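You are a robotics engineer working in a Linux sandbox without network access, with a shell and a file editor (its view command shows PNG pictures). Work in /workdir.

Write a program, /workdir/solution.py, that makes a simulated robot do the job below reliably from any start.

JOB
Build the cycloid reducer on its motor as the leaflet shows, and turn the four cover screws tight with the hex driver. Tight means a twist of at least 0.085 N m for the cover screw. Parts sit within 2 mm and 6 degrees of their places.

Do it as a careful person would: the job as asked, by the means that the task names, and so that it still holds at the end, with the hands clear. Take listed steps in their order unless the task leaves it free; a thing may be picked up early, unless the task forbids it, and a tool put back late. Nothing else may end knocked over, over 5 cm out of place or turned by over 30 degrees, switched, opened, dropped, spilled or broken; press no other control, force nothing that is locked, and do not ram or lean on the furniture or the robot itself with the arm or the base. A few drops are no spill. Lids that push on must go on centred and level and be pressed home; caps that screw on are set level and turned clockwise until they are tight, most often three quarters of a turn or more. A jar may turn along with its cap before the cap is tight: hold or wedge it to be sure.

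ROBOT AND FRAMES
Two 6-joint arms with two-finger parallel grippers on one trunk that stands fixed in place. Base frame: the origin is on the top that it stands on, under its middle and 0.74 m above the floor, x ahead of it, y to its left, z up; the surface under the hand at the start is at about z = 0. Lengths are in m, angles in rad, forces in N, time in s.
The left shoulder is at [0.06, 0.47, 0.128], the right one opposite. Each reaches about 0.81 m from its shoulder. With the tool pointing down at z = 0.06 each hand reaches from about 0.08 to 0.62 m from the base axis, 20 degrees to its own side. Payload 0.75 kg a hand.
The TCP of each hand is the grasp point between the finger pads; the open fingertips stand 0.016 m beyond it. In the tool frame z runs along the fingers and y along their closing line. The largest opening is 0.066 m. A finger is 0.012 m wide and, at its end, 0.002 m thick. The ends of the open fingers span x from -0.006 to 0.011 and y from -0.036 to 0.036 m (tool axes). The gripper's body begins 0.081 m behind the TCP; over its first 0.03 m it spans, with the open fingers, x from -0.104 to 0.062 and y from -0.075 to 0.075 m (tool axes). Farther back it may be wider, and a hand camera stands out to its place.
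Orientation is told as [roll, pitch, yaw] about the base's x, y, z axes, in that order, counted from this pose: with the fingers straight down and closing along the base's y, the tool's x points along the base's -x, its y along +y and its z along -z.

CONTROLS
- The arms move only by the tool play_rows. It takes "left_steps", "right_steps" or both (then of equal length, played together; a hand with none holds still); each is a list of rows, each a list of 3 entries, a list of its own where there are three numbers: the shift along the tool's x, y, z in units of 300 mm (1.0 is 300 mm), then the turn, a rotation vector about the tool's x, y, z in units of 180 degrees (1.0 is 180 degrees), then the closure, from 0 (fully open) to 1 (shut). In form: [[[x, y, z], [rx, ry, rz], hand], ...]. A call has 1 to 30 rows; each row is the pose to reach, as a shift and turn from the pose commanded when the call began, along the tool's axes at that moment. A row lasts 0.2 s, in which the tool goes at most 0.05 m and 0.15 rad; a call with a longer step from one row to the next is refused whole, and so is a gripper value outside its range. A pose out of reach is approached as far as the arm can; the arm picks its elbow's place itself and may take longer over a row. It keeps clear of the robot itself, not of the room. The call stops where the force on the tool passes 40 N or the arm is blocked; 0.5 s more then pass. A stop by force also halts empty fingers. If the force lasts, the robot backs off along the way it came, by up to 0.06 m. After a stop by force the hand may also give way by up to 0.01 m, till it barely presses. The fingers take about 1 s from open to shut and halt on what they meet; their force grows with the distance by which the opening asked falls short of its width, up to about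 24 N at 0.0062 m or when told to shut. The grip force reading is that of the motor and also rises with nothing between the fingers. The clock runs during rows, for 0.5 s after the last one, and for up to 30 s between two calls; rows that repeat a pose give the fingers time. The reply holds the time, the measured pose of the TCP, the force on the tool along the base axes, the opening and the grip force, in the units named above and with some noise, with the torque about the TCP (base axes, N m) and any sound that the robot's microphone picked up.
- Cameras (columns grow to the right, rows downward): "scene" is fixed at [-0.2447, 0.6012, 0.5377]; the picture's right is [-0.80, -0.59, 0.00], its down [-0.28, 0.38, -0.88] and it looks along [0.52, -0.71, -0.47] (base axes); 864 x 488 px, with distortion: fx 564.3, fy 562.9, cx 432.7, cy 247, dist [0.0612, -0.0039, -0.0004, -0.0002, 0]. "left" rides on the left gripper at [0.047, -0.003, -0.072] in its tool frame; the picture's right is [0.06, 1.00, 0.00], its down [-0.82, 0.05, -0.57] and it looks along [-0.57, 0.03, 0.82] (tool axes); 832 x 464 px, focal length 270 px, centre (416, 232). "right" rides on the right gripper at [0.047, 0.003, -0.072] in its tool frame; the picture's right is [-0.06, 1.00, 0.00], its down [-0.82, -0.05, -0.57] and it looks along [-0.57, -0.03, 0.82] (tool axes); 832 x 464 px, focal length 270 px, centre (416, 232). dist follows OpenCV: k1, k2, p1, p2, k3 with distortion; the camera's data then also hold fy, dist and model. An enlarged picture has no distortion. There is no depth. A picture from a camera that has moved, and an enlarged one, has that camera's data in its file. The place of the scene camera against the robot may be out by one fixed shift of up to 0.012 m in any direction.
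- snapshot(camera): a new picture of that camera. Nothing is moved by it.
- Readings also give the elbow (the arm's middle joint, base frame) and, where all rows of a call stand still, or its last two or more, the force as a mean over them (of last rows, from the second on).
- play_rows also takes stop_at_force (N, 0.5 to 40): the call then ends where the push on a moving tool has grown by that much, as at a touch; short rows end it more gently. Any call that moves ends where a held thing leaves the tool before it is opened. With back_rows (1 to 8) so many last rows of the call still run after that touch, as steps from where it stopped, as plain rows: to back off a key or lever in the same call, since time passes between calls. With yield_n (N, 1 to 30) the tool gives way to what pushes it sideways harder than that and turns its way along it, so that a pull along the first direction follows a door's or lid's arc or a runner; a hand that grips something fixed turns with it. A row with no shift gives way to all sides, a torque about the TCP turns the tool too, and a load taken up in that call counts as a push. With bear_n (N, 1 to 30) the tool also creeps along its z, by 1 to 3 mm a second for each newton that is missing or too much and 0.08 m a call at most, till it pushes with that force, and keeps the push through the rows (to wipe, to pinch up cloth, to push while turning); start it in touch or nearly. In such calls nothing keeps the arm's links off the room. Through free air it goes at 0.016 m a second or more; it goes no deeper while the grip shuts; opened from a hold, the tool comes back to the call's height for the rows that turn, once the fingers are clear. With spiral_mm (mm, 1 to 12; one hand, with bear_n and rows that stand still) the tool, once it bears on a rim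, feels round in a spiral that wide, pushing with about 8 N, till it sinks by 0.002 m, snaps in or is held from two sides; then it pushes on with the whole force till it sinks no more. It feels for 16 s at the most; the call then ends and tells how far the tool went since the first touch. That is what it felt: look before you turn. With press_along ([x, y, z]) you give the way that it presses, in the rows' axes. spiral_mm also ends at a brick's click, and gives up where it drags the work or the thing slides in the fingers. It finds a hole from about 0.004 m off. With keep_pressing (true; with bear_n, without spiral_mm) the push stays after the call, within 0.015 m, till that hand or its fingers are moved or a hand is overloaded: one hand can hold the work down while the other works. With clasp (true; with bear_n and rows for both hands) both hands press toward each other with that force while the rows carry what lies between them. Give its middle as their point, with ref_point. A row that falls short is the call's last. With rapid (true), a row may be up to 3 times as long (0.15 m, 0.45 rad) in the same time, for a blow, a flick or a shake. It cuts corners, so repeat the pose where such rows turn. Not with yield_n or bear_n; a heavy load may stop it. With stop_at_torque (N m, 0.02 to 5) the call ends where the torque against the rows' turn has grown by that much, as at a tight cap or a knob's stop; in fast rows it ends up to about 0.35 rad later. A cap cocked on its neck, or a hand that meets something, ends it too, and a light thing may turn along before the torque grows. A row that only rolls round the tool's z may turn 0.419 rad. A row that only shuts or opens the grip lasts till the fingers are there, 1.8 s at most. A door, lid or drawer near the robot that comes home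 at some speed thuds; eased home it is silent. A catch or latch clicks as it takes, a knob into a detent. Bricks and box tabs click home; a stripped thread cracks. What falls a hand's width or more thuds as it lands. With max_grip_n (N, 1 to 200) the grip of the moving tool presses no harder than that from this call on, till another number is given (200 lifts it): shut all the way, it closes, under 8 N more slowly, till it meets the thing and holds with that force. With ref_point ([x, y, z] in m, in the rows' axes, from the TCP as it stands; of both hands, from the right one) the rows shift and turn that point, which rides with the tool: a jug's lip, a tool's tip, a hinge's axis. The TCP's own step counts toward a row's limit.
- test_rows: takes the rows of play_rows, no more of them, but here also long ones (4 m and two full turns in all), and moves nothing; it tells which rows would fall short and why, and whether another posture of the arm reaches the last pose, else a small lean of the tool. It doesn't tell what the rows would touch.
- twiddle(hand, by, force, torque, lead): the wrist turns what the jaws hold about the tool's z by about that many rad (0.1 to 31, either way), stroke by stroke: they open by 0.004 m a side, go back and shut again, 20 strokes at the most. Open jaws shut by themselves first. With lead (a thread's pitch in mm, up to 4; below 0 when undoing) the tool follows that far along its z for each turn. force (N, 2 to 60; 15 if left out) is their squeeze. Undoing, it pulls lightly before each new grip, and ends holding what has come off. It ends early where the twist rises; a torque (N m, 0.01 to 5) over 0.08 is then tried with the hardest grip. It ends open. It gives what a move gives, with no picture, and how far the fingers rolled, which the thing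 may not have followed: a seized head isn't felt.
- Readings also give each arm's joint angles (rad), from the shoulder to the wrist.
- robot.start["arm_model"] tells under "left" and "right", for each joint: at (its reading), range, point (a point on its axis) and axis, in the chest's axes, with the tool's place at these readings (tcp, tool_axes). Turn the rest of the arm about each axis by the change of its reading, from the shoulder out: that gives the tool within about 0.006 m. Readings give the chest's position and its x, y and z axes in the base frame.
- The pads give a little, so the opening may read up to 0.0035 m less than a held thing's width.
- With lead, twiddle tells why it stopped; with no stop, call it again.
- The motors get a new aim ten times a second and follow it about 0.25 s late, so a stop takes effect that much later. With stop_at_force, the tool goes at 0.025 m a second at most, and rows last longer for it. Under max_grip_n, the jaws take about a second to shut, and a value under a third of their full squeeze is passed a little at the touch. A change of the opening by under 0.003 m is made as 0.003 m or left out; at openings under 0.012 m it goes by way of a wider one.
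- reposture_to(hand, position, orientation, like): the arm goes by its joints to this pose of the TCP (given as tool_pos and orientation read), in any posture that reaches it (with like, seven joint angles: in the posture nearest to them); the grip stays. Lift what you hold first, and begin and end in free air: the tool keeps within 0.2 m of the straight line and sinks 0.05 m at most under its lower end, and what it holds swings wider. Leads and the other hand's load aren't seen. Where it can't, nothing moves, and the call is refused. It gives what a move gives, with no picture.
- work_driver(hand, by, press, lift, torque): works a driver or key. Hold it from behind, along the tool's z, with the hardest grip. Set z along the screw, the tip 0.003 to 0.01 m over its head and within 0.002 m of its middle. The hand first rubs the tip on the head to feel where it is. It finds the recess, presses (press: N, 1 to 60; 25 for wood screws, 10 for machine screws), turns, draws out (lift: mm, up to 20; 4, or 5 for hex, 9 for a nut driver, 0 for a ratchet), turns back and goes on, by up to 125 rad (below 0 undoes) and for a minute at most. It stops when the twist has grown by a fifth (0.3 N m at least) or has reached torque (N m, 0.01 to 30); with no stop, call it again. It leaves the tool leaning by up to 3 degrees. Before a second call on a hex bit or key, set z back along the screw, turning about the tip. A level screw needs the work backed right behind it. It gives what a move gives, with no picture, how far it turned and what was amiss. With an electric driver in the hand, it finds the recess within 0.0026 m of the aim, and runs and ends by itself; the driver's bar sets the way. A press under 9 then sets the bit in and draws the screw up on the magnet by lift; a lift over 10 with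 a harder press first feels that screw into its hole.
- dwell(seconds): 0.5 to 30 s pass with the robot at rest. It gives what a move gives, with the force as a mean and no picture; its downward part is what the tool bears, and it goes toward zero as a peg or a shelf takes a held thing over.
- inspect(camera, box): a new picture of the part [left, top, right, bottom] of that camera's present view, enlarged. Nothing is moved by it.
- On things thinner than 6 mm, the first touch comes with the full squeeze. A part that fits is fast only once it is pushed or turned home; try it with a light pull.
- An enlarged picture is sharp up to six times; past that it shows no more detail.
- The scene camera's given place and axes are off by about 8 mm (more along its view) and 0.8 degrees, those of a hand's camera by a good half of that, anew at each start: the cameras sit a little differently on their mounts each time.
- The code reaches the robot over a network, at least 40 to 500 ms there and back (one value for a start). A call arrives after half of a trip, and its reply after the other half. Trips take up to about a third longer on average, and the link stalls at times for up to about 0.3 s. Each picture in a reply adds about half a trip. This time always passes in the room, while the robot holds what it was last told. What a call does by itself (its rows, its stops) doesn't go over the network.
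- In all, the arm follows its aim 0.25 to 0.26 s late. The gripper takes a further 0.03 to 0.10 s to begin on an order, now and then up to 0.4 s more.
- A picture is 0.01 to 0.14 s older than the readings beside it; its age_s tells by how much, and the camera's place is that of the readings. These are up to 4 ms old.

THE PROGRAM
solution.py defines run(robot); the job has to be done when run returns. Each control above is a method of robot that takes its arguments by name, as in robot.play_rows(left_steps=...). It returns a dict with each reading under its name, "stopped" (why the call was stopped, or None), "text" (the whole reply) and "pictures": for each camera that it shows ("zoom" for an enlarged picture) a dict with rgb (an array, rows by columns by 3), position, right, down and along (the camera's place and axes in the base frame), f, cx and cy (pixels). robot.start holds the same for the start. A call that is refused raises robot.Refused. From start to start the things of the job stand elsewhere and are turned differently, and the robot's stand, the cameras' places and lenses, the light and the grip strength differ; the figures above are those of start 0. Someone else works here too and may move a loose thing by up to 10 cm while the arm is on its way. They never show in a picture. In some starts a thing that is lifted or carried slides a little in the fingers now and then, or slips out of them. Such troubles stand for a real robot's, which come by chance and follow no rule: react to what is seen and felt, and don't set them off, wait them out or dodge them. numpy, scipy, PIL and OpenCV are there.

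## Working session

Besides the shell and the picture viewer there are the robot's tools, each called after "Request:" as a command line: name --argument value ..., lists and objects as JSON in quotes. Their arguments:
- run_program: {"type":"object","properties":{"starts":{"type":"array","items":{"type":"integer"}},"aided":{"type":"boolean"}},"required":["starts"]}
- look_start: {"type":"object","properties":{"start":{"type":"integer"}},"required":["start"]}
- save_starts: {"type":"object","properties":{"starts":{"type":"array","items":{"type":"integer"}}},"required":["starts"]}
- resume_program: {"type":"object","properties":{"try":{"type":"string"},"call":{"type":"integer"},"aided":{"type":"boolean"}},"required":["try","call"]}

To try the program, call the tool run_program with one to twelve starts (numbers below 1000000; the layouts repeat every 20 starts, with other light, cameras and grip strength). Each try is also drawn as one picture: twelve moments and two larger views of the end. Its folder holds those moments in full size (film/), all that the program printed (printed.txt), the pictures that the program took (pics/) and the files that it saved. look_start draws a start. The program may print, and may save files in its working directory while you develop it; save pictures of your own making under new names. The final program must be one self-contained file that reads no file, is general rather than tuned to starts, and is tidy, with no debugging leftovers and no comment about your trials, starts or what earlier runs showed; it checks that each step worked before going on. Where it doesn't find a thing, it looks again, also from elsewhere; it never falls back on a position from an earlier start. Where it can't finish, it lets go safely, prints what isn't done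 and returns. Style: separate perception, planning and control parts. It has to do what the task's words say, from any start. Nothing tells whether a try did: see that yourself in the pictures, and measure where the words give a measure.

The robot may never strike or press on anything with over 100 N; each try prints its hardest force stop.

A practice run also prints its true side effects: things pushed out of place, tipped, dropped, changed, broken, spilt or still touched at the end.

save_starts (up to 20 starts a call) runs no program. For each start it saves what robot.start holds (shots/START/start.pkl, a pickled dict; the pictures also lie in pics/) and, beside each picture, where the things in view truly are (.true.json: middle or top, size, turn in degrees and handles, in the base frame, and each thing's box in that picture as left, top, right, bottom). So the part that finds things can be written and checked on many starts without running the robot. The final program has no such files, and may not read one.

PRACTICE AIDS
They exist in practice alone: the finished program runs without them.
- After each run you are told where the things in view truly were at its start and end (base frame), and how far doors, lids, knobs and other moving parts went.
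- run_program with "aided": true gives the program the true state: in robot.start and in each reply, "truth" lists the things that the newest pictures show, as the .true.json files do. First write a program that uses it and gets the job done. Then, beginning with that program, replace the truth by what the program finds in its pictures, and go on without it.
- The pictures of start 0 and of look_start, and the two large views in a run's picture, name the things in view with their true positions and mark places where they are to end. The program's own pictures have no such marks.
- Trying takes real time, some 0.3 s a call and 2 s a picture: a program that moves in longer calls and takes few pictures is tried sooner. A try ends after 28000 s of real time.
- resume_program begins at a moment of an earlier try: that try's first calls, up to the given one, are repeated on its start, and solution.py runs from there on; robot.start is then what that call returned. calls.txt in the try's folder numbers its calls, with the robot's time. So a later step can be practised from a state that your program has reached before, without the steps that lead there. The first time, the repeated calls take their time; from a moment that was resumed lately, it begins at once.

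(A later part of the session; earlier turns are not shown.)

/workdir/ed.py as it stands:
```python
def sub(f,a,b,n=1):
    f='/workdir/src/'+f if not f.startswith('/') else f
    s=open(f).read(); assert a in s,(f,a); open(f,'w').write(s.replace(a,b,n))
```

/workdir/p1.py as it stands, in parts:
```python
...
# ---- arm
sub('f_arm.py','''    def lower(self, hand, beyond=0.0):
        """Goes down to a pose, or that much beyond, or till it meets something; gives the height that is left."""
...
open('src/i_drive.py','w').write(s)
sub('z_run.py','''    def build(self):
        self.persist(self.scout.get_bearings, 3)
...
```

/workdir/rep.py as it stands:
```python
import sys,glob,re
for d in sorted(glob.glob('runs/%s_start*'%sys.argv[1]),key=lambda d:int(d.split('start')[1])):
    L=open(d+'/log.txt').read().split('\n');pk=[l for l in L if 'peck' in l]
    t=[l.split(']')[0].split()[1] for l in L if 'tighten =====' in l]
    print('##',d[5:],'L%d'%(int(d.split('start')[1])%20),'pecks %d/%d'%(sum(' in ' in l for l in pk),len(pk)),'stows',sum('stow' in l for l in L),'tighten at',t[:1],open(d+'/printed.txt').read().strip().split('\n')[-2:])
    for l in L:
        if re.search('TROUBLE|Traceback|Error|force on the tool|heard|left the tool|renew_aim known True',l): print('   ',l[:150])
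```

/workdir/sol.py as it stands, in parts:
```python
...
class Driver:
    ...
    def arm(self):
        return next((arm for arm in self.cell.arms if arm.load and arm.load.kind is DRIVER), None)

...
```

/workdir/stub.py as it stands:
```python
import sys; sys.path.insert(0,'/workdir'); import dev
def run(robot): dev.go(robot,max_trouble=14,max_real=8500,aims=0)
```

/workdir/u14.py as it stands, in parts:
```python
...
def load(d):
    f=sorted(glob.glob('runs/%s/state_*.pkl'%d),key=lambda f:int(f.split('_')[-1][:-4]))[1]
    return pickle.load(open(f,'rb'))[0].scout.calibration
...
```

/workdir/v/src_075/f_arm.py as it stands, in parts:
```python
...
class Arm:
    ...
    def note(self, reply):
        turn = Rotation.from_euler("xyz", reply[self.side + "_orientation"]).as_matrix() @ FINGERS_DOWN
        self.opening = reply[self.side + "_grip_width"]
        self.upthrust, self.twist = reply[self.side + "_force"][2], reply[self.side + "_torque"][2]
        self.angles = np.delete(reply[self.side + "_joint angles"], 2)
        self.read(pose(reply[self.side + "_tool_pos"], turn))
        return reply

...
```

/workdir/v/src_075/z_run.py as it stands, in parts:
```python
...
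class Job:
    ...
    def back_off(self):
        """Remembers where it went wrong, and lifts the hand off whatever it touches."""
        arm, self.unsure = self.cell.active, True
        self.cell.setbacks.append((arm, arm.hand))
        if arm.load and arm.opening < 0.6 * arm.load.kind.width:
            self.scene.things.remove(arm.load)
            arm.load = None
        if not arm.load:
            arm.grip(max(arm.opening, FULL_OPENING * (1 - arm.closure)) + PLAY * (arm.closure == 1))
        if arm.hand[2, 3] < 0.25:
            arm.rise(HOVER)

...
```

```bash
cd /workdir; cut -c1-200 runs/076_start169/log.txt
```

```text
[447 650s] 072_fallen_flange 0.66/528 [ 0.7  0.2  0.4  0.3  0.3 -7.1] true-err [-11.6   2.7   0.4] yaw -0.1 tilt 0 0.1s
[447 650s] take left flange at [301. 231.  25.] lean 24 cost 0.3
[450 654s]  073_resting_flange 0.78/405 [-0.4  0.1 -0.  -0.3  0.1  0. ] true-err [-12.1   2.9   0.4] yaw -0.1 tilt 0 0.1s
[453 658s]  sink -> [ 0.2 -0.2  0.5 -0.   0.3 -0.2] trim [-0.5 -1.2  0.1]
[461 668s]  lower -> [ 0.9  0.3  0.6 -0.4 -0.2  0.5] F[0.1, -0.7, 3.7]
[462 669s]  gripped w 0.0241 gf 32.9 [-1.9, 3.2, 1.0] z 49.2
[463 669s]  074_held_flange 0.62/373 [ 0.8  0.1  1.5 -0.4 -0.6  0.3] true-err [-12.1   3.3   0.3] yaw -0.2 tilt 0 0.1s
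[463 669s]  075_held_flange 0.62/373 [ 0.8  0.1  1.5 -0.4 -0.6  0.3] true-err [-12.1   3.3   0.3] yaw -0.2 tilt 0 0.1s
[463 669s]  [([0.313, 0.228, 0.025], 0)]
[464 670s]  up w 0.0241 gf 32.8 [1.5, 0.0, -7.1] z 57.2
[465 670s]  076_held_flange 0.62/373 [ 0.   0.  -0.   0.  -0.   0.1] true-err [-11.6   2.9   0.3] yaw 0.1 tilt 0 0.1s
[465 670s]  077_held_flange 0.62/373 [ 0.   0.  -0.   0.  -0.   0.1] true-err [-11.6   2.9   0.3] yaw 0.2 tilt 0 0.1s
[465 670s]  [([0.313, 0.229, 0.033], 0)]
[466 671s]  up w 0.0255 gf 0.1 [1.1, -0.6, -5.7] z 66.5
[467 671s]  078_held_flange 0.13/350 [-1.3  1.3 -1.3 -0.3 -6.  -0.9] true-err [-16.6   4.8  18.5] yaw -0.8 tilt 0 0.1s
[467 671s]  079_held_flange 0.21/368 [  0.2   0.8 -10.2  -1.8 -10.6   9.9] true-err [-15.1   4.3   9.6] yaw 10.1 tilt 0 0.1s
[467 671s]  the flange does not lie in the fingers as it should
[467 671s]  [([0.317, 0.226, 0.025], 0)]
[468 673s]  TEXT play_rows stopped in row 1 (left hand): the held thing left the tool; the commanded pose is now the measured one
[468 673s] T stopped in row 1 (left hand): the held thing left the tool; the commanded pose is now the measured one
[468 673s] TROUBLE Stopped('stopped in row 1 (left hand): the held thing left the tool; the commanded pose is now the measured one')
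[470 676s] renew_aim known False [-2.2  2.  -4.1  0.7  0.8  0.1]
[474 681s] 080_fallen_flange 0.64/555 [ 4.6 -1.8 -0.2  0.1  0.1 -0.1] true-err [-12.1   3.    0.2] yaw -0.2 tilt 0 0.1s
[474 681s] take left flange at [306. 229.  25.] lean 24 cost 0.3
[477 690s]  081_resting_flange 0.63/414 [-0.7 -0.5 -0.2 -0.8 -0.5  0. ] true-err [-12.7   2.5   0.1] yaw -0.2 tilt 0 0.1s
[480 693s]  sink -> [ 0.1 -0.5  0.3  0.1 -0.1  0. ] trim [-0.6  0.1  0. ]
[488 703s]  lower -> [ 0.1 -0.5 -0.6 -0.2 -0.1  0. ] F[-0.3, 0.5, 3.3]
[489 704s]  gripped w 0.0241 gf 32.6 [-1.1, 1.5, 2.3] z 49.1
[490 704s]  082_held_flange 0.61/378 [-0.1 -0.1  0.5  0.1 -0.1  0.1] true-err [-12.3   2.9   0.1] yaw -0.1 tilt 0 0.1s
[490 704s]  083_held_flange 0.61/377 [-0.1 -0.1  0.5  0.1 -0.1  0.1] true-err [-12.3   2.8   0.1] yaw -0.2 tilt 0 0.1s
[490 704s]  [([0.318, 0.226, 0.025], 0)]
[491 705s]  up w 0.0241 gf 33.3 [1.2, -1.1, -6.6] z 57.1
[492 705s]  084_held_flange 0.60/379 [-0.  0. -0.  0.  0.  1.] true-err [-11.8   3.4   0.2] yaw 0.8 tilt 0 0.1s
[492 705s]  085_held_flange 0.61/380 [-0.  0. -0. -0.  0.  1.] true-err [-11.8   3.4   0.2] yaw 0.8 tilt 0 0.1s
[492 705s]  [([0.316, 0.226, 0.033], 0)]
[493 706s]  up w 0.0241 gf 33.4 [0.2, -1.0, -7.3] z 65.1
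[494 706s]  086_held_flange 0.62/379 [0.  0.  0.  0.  0.  0.3] true-err [-12.    2.9   0.4] yaw 1.2 tilt 0 0.1s
[494 706s]  087_held_flange 0.61/379 [-0.   0.   0.   0.1  0.  -0.1] true-err [-12.    2.9   0.4] yaw 0.9 tilt 0 0.1s
[494 706s]  [([0.317, 0.226, 0.041], 0)]
[495 708s]  up w 0.0241 gf 33.1 [1.1, -1.1, -6.6] z 73.3
[496 708s]  088_held_flange 0.62/379 [ 0.   0.  -0.   0.  -0.  -0.3] true-err [-12.4   3.3  -0.6] yaw 0.6 tilt 0 0.1s
[496 708s]  089_held_flange 0.62/379 [ 0.   0.  -0.   0.  -0.  -0.3] true-err [-12.4   3.3  -0.6] yaw 0.6 tilt 0 0.1s
[496 708s]  [([0.317, 0.226, 0.05], 0)]
[497 709s]  up w 0.0241 gf 32.8 [0.6, -1.2, -6.4] z 81.6
[498 709s]  090_held_flange 0.61/379 [ 0.   0.   0.  -0.   0.  -0.5] true-err [-12.1   2.9   0. ] yaw 0.1 tilt 0 0.1s
[498 709s]  091_held_flange 0.61/379 [ 0.   0.   0.  -0.   0.  -0.5] true-err [-12.1   2.9   0. ] yaw 0.1 tilt 0 0.1s
[498 709s]  [([0.317, 0.226, 0.058], 0)]
[498 709s] take -> w 24.1
[498 709s] set_down [305.7 229.2   0.3]
[502 715s]  sink -> [-0.1 -0.4 -0.2 -0.  -0.  -0.2] trim [-0.3 -0.1  0.7]
[505 718s]  lower -> [-0.3 -0.5 -0.1 -0.1 -0.  -0. ] F[0.7, -1.9, 9.3]
[511 730s] 092_fallen_flange 0.63/553 [ 0.6 -0.3 -0.   0.  -0.   0.2] true-err [-11.4   2.7   0.3] yaw 0.0 tilt 0 0.1s
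[511 730s] take left flange at [307. 229.  25.] lean 24 cost 0.3
[514 738s]  093_resting_flange 0.62/423 [-0.9 -0.3 -0.5 -0.9 -0.5  0. ] true-err [-12.3   2.4  -0.1] yaw 0.0 tilt 0 0.1s
[517 742s]  sink -> [ 0.4  0.3 -0.4  0.   0.2 -0.1] trim [-0.3 -0.1  0.4]
[525 752s]  lower -> [ 0.6 -0.4  0.  -0.2 -0.1 -0.2] F[0.6, -0.7, 2.5]
[526 753s]  gripped w 0.0241 gf 32.5 [-2.3, 2.5, 3.4] z 49.4
[527 753s]  094_held_flange 0.61/380 [-0.  -0.1  0.5  0.2 -0.  -0.1] true-err [-12.8   3.4   0.1] yaw 0.2 tilt 0 0.1s
[527 753s]  095_held_flange 0.61/380 [-0.  -0.1  0.5  0.2 -0.  -0.1] true-err [-12.8   3.4   0.1] yaw 0.2 tilt 0 0.1s
[527 753s]  [([0.319, 0.225, 0.025], 0)]
[528 754s]  up w 0.0241 gf 33.4 [0.3, 0.0, -7.2] z 57.3
[529 754s]  096_held_flange 0.60/378 [-0.   0.  -0.   0.  -0.   0.7] true-err [-12.    3.1  -0.5] yaw 0.9 tilt 0 0.1s
[529 754s]  097_held_flange 0.60/378 [-0.   0.  -0.   0.  -0.   0.7] true-err [-12.    3.1  -0.5] yaw 0.9 tilt 0 0.1s
[529 754s]  [([0.318, 0.225, 0.034], 0)]
[530 756s]  up w 0.0241 gf 32.9 [0.1, -0.4, -7.0] z 64.9
[531 756s]  098_held_flange 0.61/379 [ 0.  0.  0.  0. -0. -0.] true-err [-12.3   2.9  -0.2] yaw 0.9 tilt 0 0.1s
[531 756s]  099_held_flange 0.61/379 [ 0.   0.   0.   0.1 -0.  -0. ] true-err [-12.3   2.9  -0.2] yaw 0.9 tilt 0 0.1s
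[531 756s]  [([0.318, 0.225, 0.041], 0)]
[532 757s]  up w 0.0241 gf 33.2 [1.1, -1.2, -7.0] z 73.3
[533 757s]  100_held_flange 0.61/378 [ 0.   0.  -0.   0.   0.  -0.3] true-err [-12.3   2.8  -0. ] yaw 0.7 tilt 0 0.1s
[533 757s]  101_held_flange 0.61/380 [-0.   0.  -0.   0.   0.  -0.3] true-err [-12.3   2.8  -0. ] yaw 0.7 tilt 0 0.1s
[533 757s]  [([0.318, 0.225, 0.049], 0)]
[534 758s]  up w 0.0241 gf 33.1 [0.6, -1.1, -7.5] z 81.4
[535 758s]  102_held_flange 0.63/378 [ 0.   0.  -0.  -0.  -0.  -0.2] true-err [-12.4   3.1   0.2] yaw 0.4 tilt 0 0.1s
[535 758s]  103_held_flange 0.63/377 [ 0.   0.  -0.  -0.  -0.  -0.2] true-err [-12.4   3.1   0.2] yaw 0.5 tilt 0 0.1s
[535 758s]  [([0.318, 0.225, 0.057], 0)]
[535 758s] take -> w 24.1
[535 758s] set_down [306.4 228.9   0.3]
[539 764s]  sink -> [ 0.4 -0.6  1.1 -0.1  0.  -0. ] trim [-0.4 -0.3  1.1]
[542 768s]  lower -> [ 0.1 -0.2 -0.2 -0.   0.1 -0. ] F[0.1, -1.6, 7.1]
```

```bash
cd /workdir && python3 - <<'E'
from ed import sub
sub('f_arm.py','''        self.opening = reply[self.side + "_grip_width"]
''','''        self.opening, self.squeeze = reply[self.side + "_grip_width"], reply[self.side + "_gripper_force"]
''')
sub('z_run.py','''        if arm.load and arm.opening < 0.6 * arm.load.kind.width:''','''        if arm.load and (arm.opening < 0.6 * arm.load.kind.width or arm.squeeze < 3):''')
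E
python3 build.py && cp stub.py solution.py
```

```text
(no output)
```

Request:
run_program --starts '[175,177,178,179,180,181,185,196]' --aided true

```text
start 175: the program ran to its end; ended at 2691 s after 1480 calls; force stops 0; side effects: none; picture: runs/077_start175/film.png
truly, at the start (base frame, m): ring roller middle [0.315, 0.113, 0.008], turned -36.0 degrees; ring roller middle [0.354, -0.136, 0.008], turned -127.0 degrees; ring roller middle [0.172, -0.081, 0.008], turned -38.0 degrees; ring roller middle [0.214, 0.318, 0.008], turned -36.0 degrees; ring roller middle [0.099, -0.023, 0.008], turned -116.0 degrees; ring roller middle [0.394, 0.07, 0.008], turned 136.0 degrees; ring roller middle [0.368, 0.017, 0.008], turned -179.0 degrees; eccentric cam middle [0.116, 0.172, 0.009], turned -104.0 degrees; cycloid disc middle [0.211, 0.214, 0.009], turned 97.0 degrees; output flange middle [0.208, 0.108, 0.025], turned -152.0 degrees; output bearing middle [-0.002, -0.166, 0.006], turned -153.0 degrees; reducer cover middle [0.357, -0.408, 0.01], turned 112.0 degrees; cover screw middle [0.273, 0.141, 0.004], turned 108.0 degrees; cover screw middle [0.061, -0.341, 0.004], turned 173.0 degrees; cover screw middle [0.303, -0.152, 0.004], turned 137.0 degrees; cover screw middle [0.316, -0.277, 0.004], turned -178.0 degrees
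truly, at the end (base frame, m): ring roller middle [0.251, 0.01, 0.068], turned -52.0 degrees; ring roller middle [0.27, -0.074, 0.068], turned -113.0 degrees; ring roller middle [0.313, -0.02, 0.068], turned -53.0 degrees; ring roller middle [0.236, -0.057, 0.068], turned -83.0 degrees; ring roller middle [0.304, -0.057, 0.068], turned -147.0 degrees; ring roller middle [0.289, 0.01, 0.068], turned 119.0 degrees; ring roller middle [0.227, -0.02, 0.068], turned -179.0 degrees; cycloid disc middle [0.27, -0.032, 0.069], turned 90.0 degrees; output flange middle [0.27, -0.03, 0.086], turned -149.0 degrees; output bearing middle [0.27, -0.03, 0.088], turned 178.0 degrees; reducer cover middle [0.27, -0.03, 0.096], turned -180.0 degrees; cover screw middle [0.322, -0.082, 0.088], turned 82.0 degrees; cover screw middle [0.218, 0.022, 0.088], turned 105.0 degrees; cover screw middle [0.218, -0.082, 0.088], turned 32.0 degrees; cover screw middle [0.322, 0.022, 0.088], turned 120.0 degrees; stubby hex driver middle [0.235, -0.255, 0.067], turned -90.0 degrees
The reducer is built and its screws are tight.
calls 1480 sim 2691 real 3244 troubles 0

start 177: the program ran to its end; ended at 3403 s after 1680 calls; force stops 0; side effects: none; picture: runs/077_start177/film.png
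truly, at the start (base frame, m): ring roller middle [0.373, -0.024, 0.008], turned 62.0 degrees; ring roller middle [0.152, 0.17, 0.008], turned -2.0 degrees; ring roller middle [0.066, 0.063, 0.008], turned -165.0 degrees; ring roller middle [0.412, 0.368, 0.008], turned 93.0 degrees; ring roller middle [0.404, -0.061, 0.008], turned -166.0 degrees; ring roller middle [0.188, 0.311, 0.008], turned 177.0 degrees; ring roller middle [0.138, 0.238, 0.008], turned -139.0 degrees; eccentric cam middle [0.249, 0.243, 0.009], turned 10.0 degrees; cycloid disc middle [0.23, 0.405, 0.009], turned 103.0 degrees; output flange middle [0.103, -0.051, 0.025], turned 150.0 degrees; output bearing middle [0.336, -0.109, 0.006], turned 37.0 degrees; reducer cover middle [0.399, -0.318, 0.01], turned 157.0 degrees; cover screw middle [0.178, -0.03, 0.004], turned 24.0 degrees; cover screw middle [0.144, 0.063, 0.004], turned 95.0 degrees; cover screw middle [0.107, -0.302, 0.004], turned -75.0 degrees; cover screw middle [0.272, -0.295, 0.004], turned -28.0 degrees
truly, at the end (base frame, m): ring roller middle [0.227, 0.03, 0.068], turned 80.0 degrees; ring roller middle [0.304, -0.007, 0.068], turned 170.0 degrees; ring roller middle [0.313, 0.03, 0.068], turned 48.0 degrees; ring roller middle [0.27, -0.024, 0.068], turned -152.0 degrees; eccentric cam middle [0.27, 0.017, 0.069], turned -90.0 degrees; cycloid disc middle [0.27, 0.017, 0.069], turned 30.0 degrees; output flange middle [0.27, 0.02, 0.086], turned 150.0 degrees; output bearing middle [0.27, 0.02, 0.088], turned 51.0 degrees; reducer cover middle [0.27, 0.02, 0.096], turned -180.0 degrees; cover screw middle [0.322, -0.032, 0.088], turned -72.0 degrees; cover screw middle [0.322, 0.072, 0.088], turned 42.0 degrees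; cover screw middle [0.218, 0.072, 0.088], turned -171.0 degrees; cover screw middle [0.218, -0.032, 0.088], turned -95.0 degrees; stubby hex driver middle [0.235, -0.205, 0.067], turned -90.0 degrees
The reducer is built and its screws are tight.
calls 1680 sim 3402 real 4000 troubles 0

start 178: the program ran to its end; ended at 2864 s after 1838 calls; force stops 1, the hardest at 40 N; side effects: none; picture: runs/077_start178/film.png
truly, at the start (base frame, m): ring roller middle [0.433, -0.129, 0.008], turned -129.0 degrees; ring roller middle [0.214, -0.026, 0.008], turned 15.0 degrees; ring roller middle [0.429, 0.164, 0.008], turned 49.0 degrees; ring roller middle [0.267, 0.082, 0.008], turned 79.0 degrees; ring roller middle [0.129, 0.332, 0.008], turned 52.0 degrees; ring roller middle [0.136, 0.123, 0.008], turned 20.0 degrees; ring roller middle [0.188, 0.242, 0.008], turned -86.0 degrees; eccentric cam middle [0.092, 0.189, 0.009], turned 103.0 degrees; cycloid disc middle [0.32, 0.343, 0.009], turned -140.0 degrees; output flange middle [0.35, 0.177, 0.025], turned -152.0 degrees; output bearing middle [0.395, 0.088, 0.006], turned 121.0 degrees; reducer cover middle [0.396, -0.418, 0.01], turned -13.0 degrees; cover screw middle [0.216, -0.082, 0.004], turned 19.0 degrees; cover screw middle [0.225, 0.074, 0.004], turned 162.0 degrees; cover screw middle [0.254, -0.175, 0.004], turned 44.0 degrees; cover screw middle [0.449, -0.258, 0.004], turned -130.0 degrees
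truly, at the end (base frame, m): ring roller middle [0.32, -0.074, 0.068], turned -109.0 degrees; ring roller middle [0.354, -0.057, 0.068], turned 6.0 degrees; ring roller middle [0.363, -0.02, 0.068], turned 22.0 degrees; ring roller middle [0.339, 0.01, 0.068], turned 64.0 degrees; ring roller middle [0.285, -0.057, 0.068], turned 173.0 degrees; ring roller middle [0.301, 0.01, 0.068], turned 35.0 degrees; ring roller middle [0.277, -0.02, 0.068], turned -86.0 degrees; cycloid disc middle [0.32, -0.033, 0.069], turned 151.0 degrees; output flange middle [0.32, -0.03, 0.086], turned -150.0 degrees; output bearing middle [0.32, -0.03, 0.088], turned 121.0 degrees; reducer cover middle [0.32, -0.03, 0.096], turned 0.0 degrees; cover screw middle [0.372, 0.022, 0.088], turned -129.0 degrees; cover screw middle [0.268, 0.022, 0.088], turned 148.0 degrees; cover screw middle [0.268, -0.082, 0.088], turned 96.0 degrees; cover screw middle [0.372, -0.082, 0.088], turned -175.0 degrees; stubby hex driver middle [0.284, -0.255, 0.067], turned -90.0 degrees
Trying again, since the roller is not where it was seen
Trying again, since the disc is not on its seat
Trying again, since stopped in row 5 (left hand): the held thing left the tool; the commanded pose is now the measured one
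The reducer is built and its screws are tight.
calls 1838 sim 2864 real 3481 troubles 3

start 179: the program ran to its end; ended at 3369 s after 1934 calls; force stops 0; side effects: none; picture: runs/077_start179/film.png
truly, at the start (base frame, m): ring roller middle [0.267, 0.102, 0.008], turned 104.0 degrees; ring roller middle [0.336, 0.351, 0.008], turned 152.0 degrees; ring roller middle [0.438, 0.132, 0.008], turned -35.0 degrees; ring roller middle [0.412, 0.023, 0.008], turned -169.0 degrees; ring roller middle [0.217, 0.029, 0.008], turned -110.0 degrees; eccentric cam middle [0.229, 0.243, 0.009], turned 136.0 degrees; cycloid disc middle [0.503, 0.338, 0.009], turned 80.0 degrees; output flange middle [0.359, 0.148, 0.025], turned -117.0 degrees; output bearing middle [0.441, -0.075, 0.006], turned 84.0 degrees; reducer cover middle [0.414, -0.373, 0.01], turned 23.0 degrees; cover screw middle [0.466, -0.18, 0.004], turned -37.0 degrees; cover screw middle [0.236, -0.433, 0.004], turned 102.0 degrees; cover screw middle [0.365, -0.2, 0.004], turned -27.0 degrees; cover screw middle [0.191, -0.139, 0.004], turned -160.0 degrees; stubby hex driver middle [0.285, -0.255, 0.067], turned -90.0 degrees; leaflet middle [0.584, -0.03, 0.133], turned -90.0 degrees
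truly, at the end (base frame, m): ring roller middle [0.354, -0.057, 0.068], turned -159.0 degrees; ring roller middle [0.277, -0.02, 0.068], turned 61.0 degrees; ring roller middle [0.339, 0.01, 0.068], turned 98.0 degrees; ring roller middle [0.301, 0.01, 0.068], turned 106.0 degrees; ring roller middle [0.363, -0.02, 0.068], turned -71.0 degrees; ring roller middle [0.286, -0.058, 0.068], turned -147.0 degrees; ring roller middle [0.32, -0.074, 0.068], turned -126.0 degrees; eccentric cam middle [0.32, -0.033, 0.069], turned -90.0 degrees; cycloid disc middle [0.32, -0.033, 0.069], turned 30.0 degrees; output flange middle [0.32, -0.03, 0.086], turned -150.0 degrees; output bearing middle [0.32, -0.03, 0.088], turned 97.0 degrees; reducer cover middle [0.32, -0.03, 0.096], turned 90.0 degrees; cover screw middle [0.372, -0.082, 0.088], turned -105.0 degrees; cover screw middle [0.372, 0.022, 0.088], turned 126.0 degrees; cover screw middle [0.268, -0.082, 0.088], turned -41.0 degrees; cover screw middle [0.268, 0.022, 0.088], turned 152.0 degrees
The reducer is built and its screws are tight.
calls 1934 sim 3369 real 3994 troubles 0

start 180: the program ran to its end; ended at 2398 s after 1494 calls; force stops 0; side effects: none; picture: runs/077_start180/film.png
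truly, at the start (base frame, m): ring roller middle [0.183, 0.009, 0.008], turned -119.0 degrees; ring roller middle [0.405, 0.018, 0.008], turned -40.0 degrees; ring roller middle [0.388, 0.07, 0.008], turned -125.0 degrees; ring roller middle [0.328, 0.235, 0.008], turned -75.0 degrees; ring roller middle [0.254, 0.136, 0.008], turned -164.0 degrees; ring roller middle [0.234, 0.077, 0.008], turned -178.0 degrees; ring roller middle [0.207, -0.044, 0.008], turned 114.0 degrees; eccentric cam middle [0.296, -0.213, 0.009], turned -127.0 degrees; cycloid disc middle [0.034, 0.133, 0.009], turned 170.0 degrees; output flange middle [0.355, 0.166, 0.025], turned -78.0 degrees; output bearing middle [0.393, -0.222, 0.006], turned 142.0 degrees; reducer cover middle [0.405, -0.466, 0.01], turned 152.0 degrees; cover screw middle [0.208, -0.103, 0.004], turned 89.0 degrees; cover screw middle [0.207, -0.172, 0.004], turned -77.0 degrees; cover screw middle [0.149, -0.162, 0.004], turned -70.0 degrees; cover screw middle [0.152, -0.059, 0.004], turned -171.0 degrees
truly, at the end (base frame, m): ring roller middle [0.355, -0.107, 0.068], turned -149.0 degrees; ring roller middle [0.301, -0.04, 0.068], turned 7.0 degrees; ring roller middle [0.339, -0.04, 0.068], turned -139.0 degrees; ring roller middle [0.286, -0.107, 0.068], turned 16.0 degrees; ring roller middle [0.277, -0.07, 0.068], turned 179.0 degrees; ring roller middle [0.363, -0.07, 0.068], turned 154.0 degrees; ring roller middle [0.32, -0.124, 0.068], turned 99.0 degrees; eccentric cam middle [0.32, -0.083, 0.069], turned -87.0 degrees; cycloid disc middle [0.32, -0.083, 0.069], turned 150.0 degrees; output flange middle [0.32, -0.08, 0.086], turned -150.0 degrees; output bearing middle [0.32, -0.08, 0.088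], turned 158.0 degrees; reducer cover middle [0.32, -0.08, 0.096], turned -180.0 degrees; cover screw middle [0.268, -0.028, 0.088], turned 163.0 degrees; cover screw middle [0.372, -0.028, 0.088], turned -106.0 degrees; cover screw middle [0.372, -0.132, 0.088], turned -105.0 degrees; cover screw middle [0.268, -0.132, 0.088], turned 64.0 degrees
The reducer is built and its screws are tight.
calls 1494 sim 2398 real 2966 troubles 0

start 181: the program ran to its end; ended at 3777 s after 2115 calls; force stops 0; side effects: none; picture: runs/077_start181/film.png
truly, at the start (base frame, m): ring roller middle [0.106, 0.341, 0.008], turned -65.0 degrees; ring roller middle [0.3, 0.196, 0.008], turned 143.0 degrees; ring roller middle [0.121, 0.119, 0.008], turned 72.0 degrees; ring roller middle [0.175, 0.146, 0.008], turned -127.0 degrees; ring roller middle [0.389, 0.178, 0.008], turned 81.0 degrees; ring roller middle [0.285, -0.041, 0.008], turned -165.0 degrees; ring roller middle [0.39, 0.3, 0.008], turned 36.0 degrees; eccentric cam middle [0.129, 0.072, 0.009], turned 150.0 degrees; cycloid disc middle [0.037, 0.204, 0.009], turned -173.0 degrees; output flange middle [0.221, 0.356, 0.025], turned 56.0 degrees; output bearing middle [0.353, -0.18, 0.006], turned 85.0 degrees; reducer cover middle [0.37, -0.313, 0.01], turned -113.0 degrees; cover screw middle [0.093, -0.04, 0.004], turned -166.0 degrees; cover screw middle [0.196, -0.077, 0.004], turned -14.0 degrees; cover screw middle [0.171, -0.219, 0.004], turned -72.0 degrees; cover screw middle [0.378, 0.037, 0.004], turned 63.0 degrees
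truly, at the end (base frame, m): ring roller middle [0.289, 0.11, 0.068], turned -111.0 degrees; ring roller middle [0.27, 0.026, 0.068], turned 61.0 degrees; ring roller middle [0.227, 0.08, 0.068], turned -154.0 degrees; ring roller middle [0.313, 0.08, 0.068], turned 4.0 degrees; cycloid disc middle [0.27, 0.067, 0.069], turned -154.0 degrees; output flange middle [0.27, 0.07, 0.086], turned 23.0 degrees; output bearing middle [0.27, 0.07, 0.088], turned 107.0 degrees; reducer cover middle [0.271, 0.07, 0.096], turned -90.0 degrees; cover screw middle [0.322, 0.018, 0.088], turned -69.0 degrees; cover screw middle [0.322, 0.122, 0.088], turned 28.0 degrees; cover screw middle [0.218, 0.018, 0.088], turned -146.0 degrees; cover screw middle [0.218, 0.122, 0.088], turned 14.0 degrees; stubby hex driver middle [0.235, -0.155, 0.067], turned -89.0 degrees
Trying again, since the screw does not go in
Trying again, since the screw does not go in
Trying again, since the screw does not go in
The reducer is built and its screws are tight.
calls 2115 sim 3776 real 4841 troubles 3

start 185: the program ran to its end; ended at 3666 s after 2298 calls; force stops 3, the hardest at 40 N; side effects: none; picture: runs/077_start185/film.png
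truly, at the start (base frame, m): ring roller middle [0.321, 0.233, 0.008], turned 16.0 degrees; ring roller middle [0.159, 0.034, 0.008], turned -74.0 degrees; ring roller middle [0.414, 0.276, 0.008], turned -128.0 degrees; ring roller middle [0.094, 0.27, 0.008], turned -47.0 degrees; ring roller middle [0.526, 0.3, 0.008], turned -159.0 degrees; ring roller middle [0.37, -0.173, 0.008], turned -106.0 degrees; ring roller middle [0.187, 0.229, 0.008], turned -39.0 degrees; eccentric cam middle [0.475, -0.112, 0.009], turned 21.0 degrees; cycloid disc middle [0.306, 0.147, 0.009], turned -134.0 degrees; output flange middle [0.419, 0.125, 0.025], turned 80.0 degrees; output bearing middle [0.404, -0.263, 0.006], turned 171.0 degrees; reducer cover middle [0.505, -0.452, 0.01], turned -21.0 degrees; cover screw middle [0.157, -0.08, 0.004], turned -146.0 degrees; cover screw middle [0.416, -0.169, 0.004], turned -49.0 degrees; cover screw middle [0.258, 0.056, 0.004], turned 34.0 degrees; cover screw middle [0.236, -0.1, 0.004], turned -67.0 degrees
truly, at the end (base frame, m): ring roller middle [0.351, 0.01, 0.068], turned 1.0 degrees; ring roller middle [0.37, -0.074, 0.068], turned -104.0 degrees; ring roller middle [0.389, 0.01, 0.068], turned -140.0 degrees; ring roller middle [0.336, -0.058, 0.068], turned 71.0 degrees; ring roller middle [0.413, -0.02, 0.068], turned 167.0 degrees; ring roller middle [0.404, -0.058, 0.068], turned -61.0 degrees; ring roller middle [0.327, -0.02, 0.068], turned -39.0 degrees; eccentric cam middle [0.37, -0.033, 0.069], turned -91.0 degrees; cycloid disc middle [0.37, -0.033, 0.069], turned -150.0 degrees; output flange middle [0.37, -0.03, 0.086], turned 89.0 degrees; output bearing middle [0.37, -0.03, 0.088], turned 159.0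 degrees; reducer cover middle [0.37, -0.03, 0.096], turned 0.0 degrees; cover screw middle [0.422, -0.082, 0.088], turned 48.0 degrees; cover screw middle [0.318, -0.082, 0.088], turned -101.0 degrees; cover screw middle [0.422, 0.022, 0.088], turned 62.0 degrees; cover screw middle [0.318, 0.022, 0.088], turned -173.0 degrees
Trying again, since the roller is not under the fingers
The reducer is built and its screws are tight.
calls 2298 sim 3666 real 4259 troubles 1

start 196: the program ran to its end; ended at 912 s after 638 calls; force stops 0; side effects: none; picture: runs/077_start196/film.png
truly, at the start (base frame, m): ring roller middle [0.298, 0.286, 0.008], turned -166.0 degrees; ring roller middle [0.267, 0.397, 0.008], turned 29.0 degrees; ring roller middle [0.246, 0.438, 0.008], turned 48.0 degrees; ring roller middle [0.462, 0.224, 0.008], turned 119.0 degrees; ring roller middle [0.206, 0.466, 0.008], turned 140.0 degrees; ring roller middle [0.386, 0.189, 0.008], turned 130.0 degrees; ring roller middle [0.169, 0.081, 0.008], turned 41.0 degrees; eccentric cam middle [0.312, 0.225, 0.009], turned 43.0 degrees; cycloid disc middle [0.407, 0.298, 0.009], turned 110.0 degrees; output flange middle [0.425, -0.075, 0.025], turned -156.0 degrees; output bearing middle [0.151, -0.202, 0.006], turned 29.0 degrees; reducer cover middle [0.372, -0.286, 0.01], turned 97.0 degrees; cover screw middle [0.388, -0.177, 0.004], turned -137.0 degrees; cover screw middle [0.49, 0.176, 0.004], turned 63.0 degrees; cover screw middle [0.246, 0.107, 0.004], turned -162.0 degrees; cover screw middle [0.44, -0.15, 0.004], turned -11.0 degrees
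truly, at the end (base frame, m): ring roller middle [0.41, 0.108, 0.067], turned 162.0 degrees; ring roller middle [0.389, 0.11, 0.068], turned -1.0 degrees; ring roller middle [0.351, 0.11, 0.068], turned 2.0 degrees; ring roller middle [0.37, 0.026, 0.068], turned 93.0 degrees; ring roller middle [0.327, 0.08, 0.068], turned 94.0 degrees; ring roller middle [0.405, 0.043, 0.068], turned 113.0 degrees; ring roller middle [0.413, 0.08, 0.068], turned 69.0 degrees; eccentric cam middle [0.312, 0.225, 0.009], turned 43.0 degrees; cycloid disc middle [0.407, 0.298, 0.009], turned 110.0 degrees; output flange middle [0.425, -0.075, 0.025], turned -156.0 degrees; output bearing middle [0.151, -0.202, 0.006], turned 29.0 degrees; reducer cover middle [0.372, -0.286, 0.01], turned 97.0 degrees; cover screw middle [0.388, -0.177, 0.004], turned -137.0 degrees; cover screw middle [0.49, 0.176, 0.004], turned 63.0 degrees; cover screw middle [0.246, 0.107, 0.004], turned -162.0 degrees; cover screw middle [0.44, -0.15, 0.004], turned -11.0 degrees
Trying again, since the fingers missed the roller
Trying again, since stopped in row 10 (left hand): the held thing left the tool; the commanded pose is now the measured one
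Trying again, since no roller is to be seen
Trying again, since the roller is not where it was seen
Trying again, since no roller is to be seen
Trying again, since the roller is not where it was seen
Trying again, since no roller is to be seen
Trying again, since the roller is not where it was seen
Trying again, since no roller is to be seen
Trying again, since the roller is not where it was seen
Trying again, since no roller is to be seen
Trying again, since the roller is not where it was seen
Not done: roller: 1 of 7 not fitted; cam: 1 of 1 not fitted; disc: 1 of 1 not fitted; flange: 1 of 1 not fitted; bearing: 1 of 1 not fitted; cover: 1 of 1 not fitted; screw: 4 of 4 not fitted; screw: 4 of 4 not tight; the cam is not known to be set true
calls 638 sim 912 real 894 troubles 12
```

```bash
cd /workdir; python3 rep.py 077 | cut -c1-220; grep -n "TROUBLE" runs/077_start196/log.txt | head -3; awk '/TROUBLE.*missed/{f=1} f' runs/077_start196/log.txt | grep -n "" | sed -n '1,200p' | grep -B22 -A12 "left the tool" | cut -c1-200 | head -60
```

```text
## 077_start175 L15 pecks 56/62 stows 1 tighten at ['1104s'] ['The reducer is built and its screws are tight.', 'calls 1480 sim 2691 real 3244 troubles 0']
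## 077_start177 L17 pecks 84/96 stows 2 tighten at ['1255s'] ['The reducer is built and its screws are tight.', 'calls 1680 sim 3402 real 4000 troubles 0']
## 077_start178 L18 pecks 82/90 stows 2 tighten at ['1137s'] ['The reducer is built and its screws are tight.', 'calls 1838 sim 2864 real 3481 troubles 3']
    [76 134s] TROUBLE Trouble('the roller is not where it was seen')
    [420 588s] TROUBLE Trouble('the disc is not on its seat')
    [475 665s]   TEXT play_rows stopped in row 5 (left hand): the held thing left the tool; the commanded pose is now the measured one
    [475 665s] TROUBLE Stopped('stopped in row 5 (left hand): the held thing left the tool; the commanded pose is now the measured one')
    [596 822s]    TEXT play_rows stopped in row 1 (right hand): the force on the tool passed its limit at 40 N (the readings are from after the stop); the
## 077_start179 L19 pecks 83/110 stows 3 tighten at ['1196s'] ['The reducer is built and its screws are tight.', 'calls 1934 sim 3369 real 3994 troubles 0']
## 077_start180 L0 pecks 53/67 stows 1 tighten at ['968s'] ['The reducer is built and its screws are tight.', 'calls 1494 sim 2398 real 2966 troubles 0']
## 077_start181 L1 pecks 56/60 stows 1 tighten at ['2195s'] ['The reducer is built and its screws are tight.', 'calls 2115 sim 3776 real 4841 troubles 3']
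    [675 1084s] TROUBLE Trouble('the screw does not go in')
    [926 1466s] TROUBLE Trouble('the screw does not go in')
    [1113 1740s] TROUBLE Trouble('the screw does not go in')
## 077_start185 L5 pecks 93/120 stows 8 tighten at ['1171s'] ['The reducer is built and its screws are tight.', 'calls 2298 sim 3666 real 4259 troubles 1']
    [136 222s] TROUBLE Trouble('the roller is not under the fingers')
    [504 763s]    TEXT play_rows stopped in row 1 (right hand): the force on the tool passed its limit at 40 N (the readings are from after the stop); the
    [523 789s]    TEXT play_rows stopped in row 1 (right hand): the force on the tool passed its limit at 40 N (the readings are from after the stop); the
    [544 815s]    TEXT play_rows stopped in row 1 (right hand): the force on the tool passed its limit at 40 N (the readings are from after the stop); the
## 077_start196 L16 pecks 0/0 stows 1 tighten at [] ['Not done: roller: 1 of 7 not fitted; cam: 1 of 1 not fitted; disc: 1 of 1 not fitted; flange: 1 of 1 not fitted; bearing: 1 of 1 not fitted; cover: 1 of 1 not fitted;
    [155 245s] TROUBLE Trouble('the fingers missed the roller')
    [235 362s]  TEXT play_rows stopped in row 10 (left hand): the held thing left the tool; the commanded pose is now the measured one
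    [235 362s] TROUBLE Stopped('stopped in row 10 (left hand): the held thing left the tool; the commanded pose is now the measured one')
    [395 567s] TROUBLE Trouble('no roller is to be seen')
    [422 607s] TROUBLE Trouble('the roller is not where it was seen')
    [448 638s] TROUBLE Trouble('no roller is to be seen')
    [476 682s] TROUBLE Trouble('the roller is not where it was seen')
    [503 718s] TROUBLE Trouble('no roller is to be seen')
    [530 760s] TROUBLE Trouble('the roller is not where it was seen')
    [556 791s] TROUBLE Trouble('no roller is to be seen')
    [583 831s] TROUBLE Trouble('the roller is not where it was seen')
    [609 863s] TROUBLE Trouble('no roller is to be seen')
    [636 904s] TROUBLE Trouble('the roller is not where it was seen')
59:[155 245s] TROUBLE Trouble('the fingers missed the roller')
82:[235 362s] TROUBLE Stopped('stopped in row 10 (left hand): the held thing left the tool; the commanded pose is now the measured one')
125:[395 567s] TROUBLE Trouble('no roller is to be seen')
1:[155 245s] TROUBLE Trouble('the fingers missed the roller')
2:[183 278s] find_parts -> {'roller': 5, 'cam': 1, 'disc': 1, 'flange': 1, 'bearing': 1, 'cover': 1, 'screw': 4}
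3:[183 278s] fit ===== roller 2
4:[186 289s]  032_fallen_roller 0.89/295 [ 0.  -0.8 -1.1  0.1 -0.1  0. ] true-err [-17.6  -0.8  -1.1] tilt 0 0.1s
5:[186 289s]  take left roller at [ 63. 112.   8.] lean 0 cost 0.0
6:[189 298s]   033_resting_roller 0.92/297 [ 0.2 -0.1 -1.1  0.1  0.  -0. ] true-err [-17.5  -0.9  -1.1] tilt 0 0.1s
7:[192 301s]   sink -> [-0.3 -0.1 -0.5  0.1  0.1 -0.1] trim [0.4 0.4 1. ]
8:[197 308s]   lower -> [ 0.1  0.8  0.5  0.1  0.1 -0.1] F[-0.9, -1.2, 3.2]
9:[199 310s]  take -> w 12.4
10:[200 314s]  insert left lean 0
11:[201 314s]   034_held_roller 0.94/179 [ 0.5 -0.   0.5 -0.1  0.2 -0. ] true-err [-17.5  -4.8  -0.2] tilt 0 0.1s
12:[202 314s]   035_assembly 0.84/730 [ 0.5  0.  -0.4  0.3 -0.4 -0. ]  0.1s
13:[205 318s]   sink -> [ 0.5 -0.3  0.3 -0.1 -0.1 -0.2] trim [-0.5 -0.5 -0.1]
14:[214 329s]   lower -> [-0.1 -0.6  0.  -0.1 -0.  -0.3] F[2.6, -3.2, 1.1]
15:[218 332s]  036_placed_roller 0.93/296 [-0.3 -0.4 -0.  -0.   0.2  0. ] true-err [-18.2  -4.6  -0.1] tilt 0 0.1s
16:[218 332s] fit ===== roller 3
17:[221 340s]  037_fallen_roller 0.92/295 [ 0.6  0.4  0.2 -0.  -0.  -0. ] true-err [-16.1  -2.6   0.2] tilt 0 0.1s
18:[221 340s]  take left roller at [282. 283.   8.] lean 0 cost 0.0
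19:[224 346s]   038_resting_roller 0.93/296 [-0.2 -0.1  0.3  0.  -0.2  0. ] true-err [-16.2  -2.7   0.4] tilt 0 0.1s
20:[227 350s]   sink -> [ 0.1  0.1 -0.7 -0.  -0.2 -0.1] trim [0.3 0.1 0.8]
21:[232 356s]   lower -> [ 0.3 -0.1  0.1 -0.1 -0.1  0.1] F[0.2, -1.4, 3.8]
22:[234 359s]  take -> w 12.8
23:[235 362s]  TEXT play_rows stopped in row 10 (left hand): the held thing left the tool; the commanded pose is now the measured one
24:[235 362s] TROUBLE Stopped('stopped in row 10 (left hand): the held thing left the tool; the commanded pose is now the measured one')
25:[237 365s] renew_aim known False [-0.5  1.1 -8.7  0.8  0.7 -0.2]
26:[264 395s] find_parts -> {'roller': 3, 'cam': 1, 'disc': 1, 'flange': 1, 'bearing': 1, 'cover': 1, 'screw': 4}
27:[264 395s] fit ===== roller 3
28:[267 405s]  039_fallen_roller 0.91/296 [-0.1  2.   0.6  0.  -0.1  0. ] true-err [-16.   -2.1   0.6] tilt 0 0.1s
29:[267 405s]  take left roller at [251. 395.   9.] lean 0 cost 0.0
30:[270 412s]   040_resting_roller 0.98/297 [ 0.1 -0.2  0.3  0.1  0.1  0. ] true-err [-15.9  -2.2   0.9] tilt 0 0.1s
31:[273 416s]   sink -> [-0.1 -0.5  0.6 -0.1 -0.1  0. ] trim [ 0.1 -0.7 -0. ]
32:[278 422s]   lower -> [-0.8 -0.6 -0.7  0.1 -0.4 -0.2] F[-0.3, -1.4, 4.0]
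33:[280 424s]  take -> w 12.8
34:[281 427s]  insert left lean 0
35:[282 427s]   041_held_roller 0.89/180 [ 0.5 -0.1  0.8 -0.4  0.1  0. ] true-err [-17.9  -4.1  -0.1] tilt 0 0.1s
36:[283 427s]   042_assembly 0.79/1224 [ 0.2  0.  -0.2  0.3 -0.2  0.2]  0.2s
```

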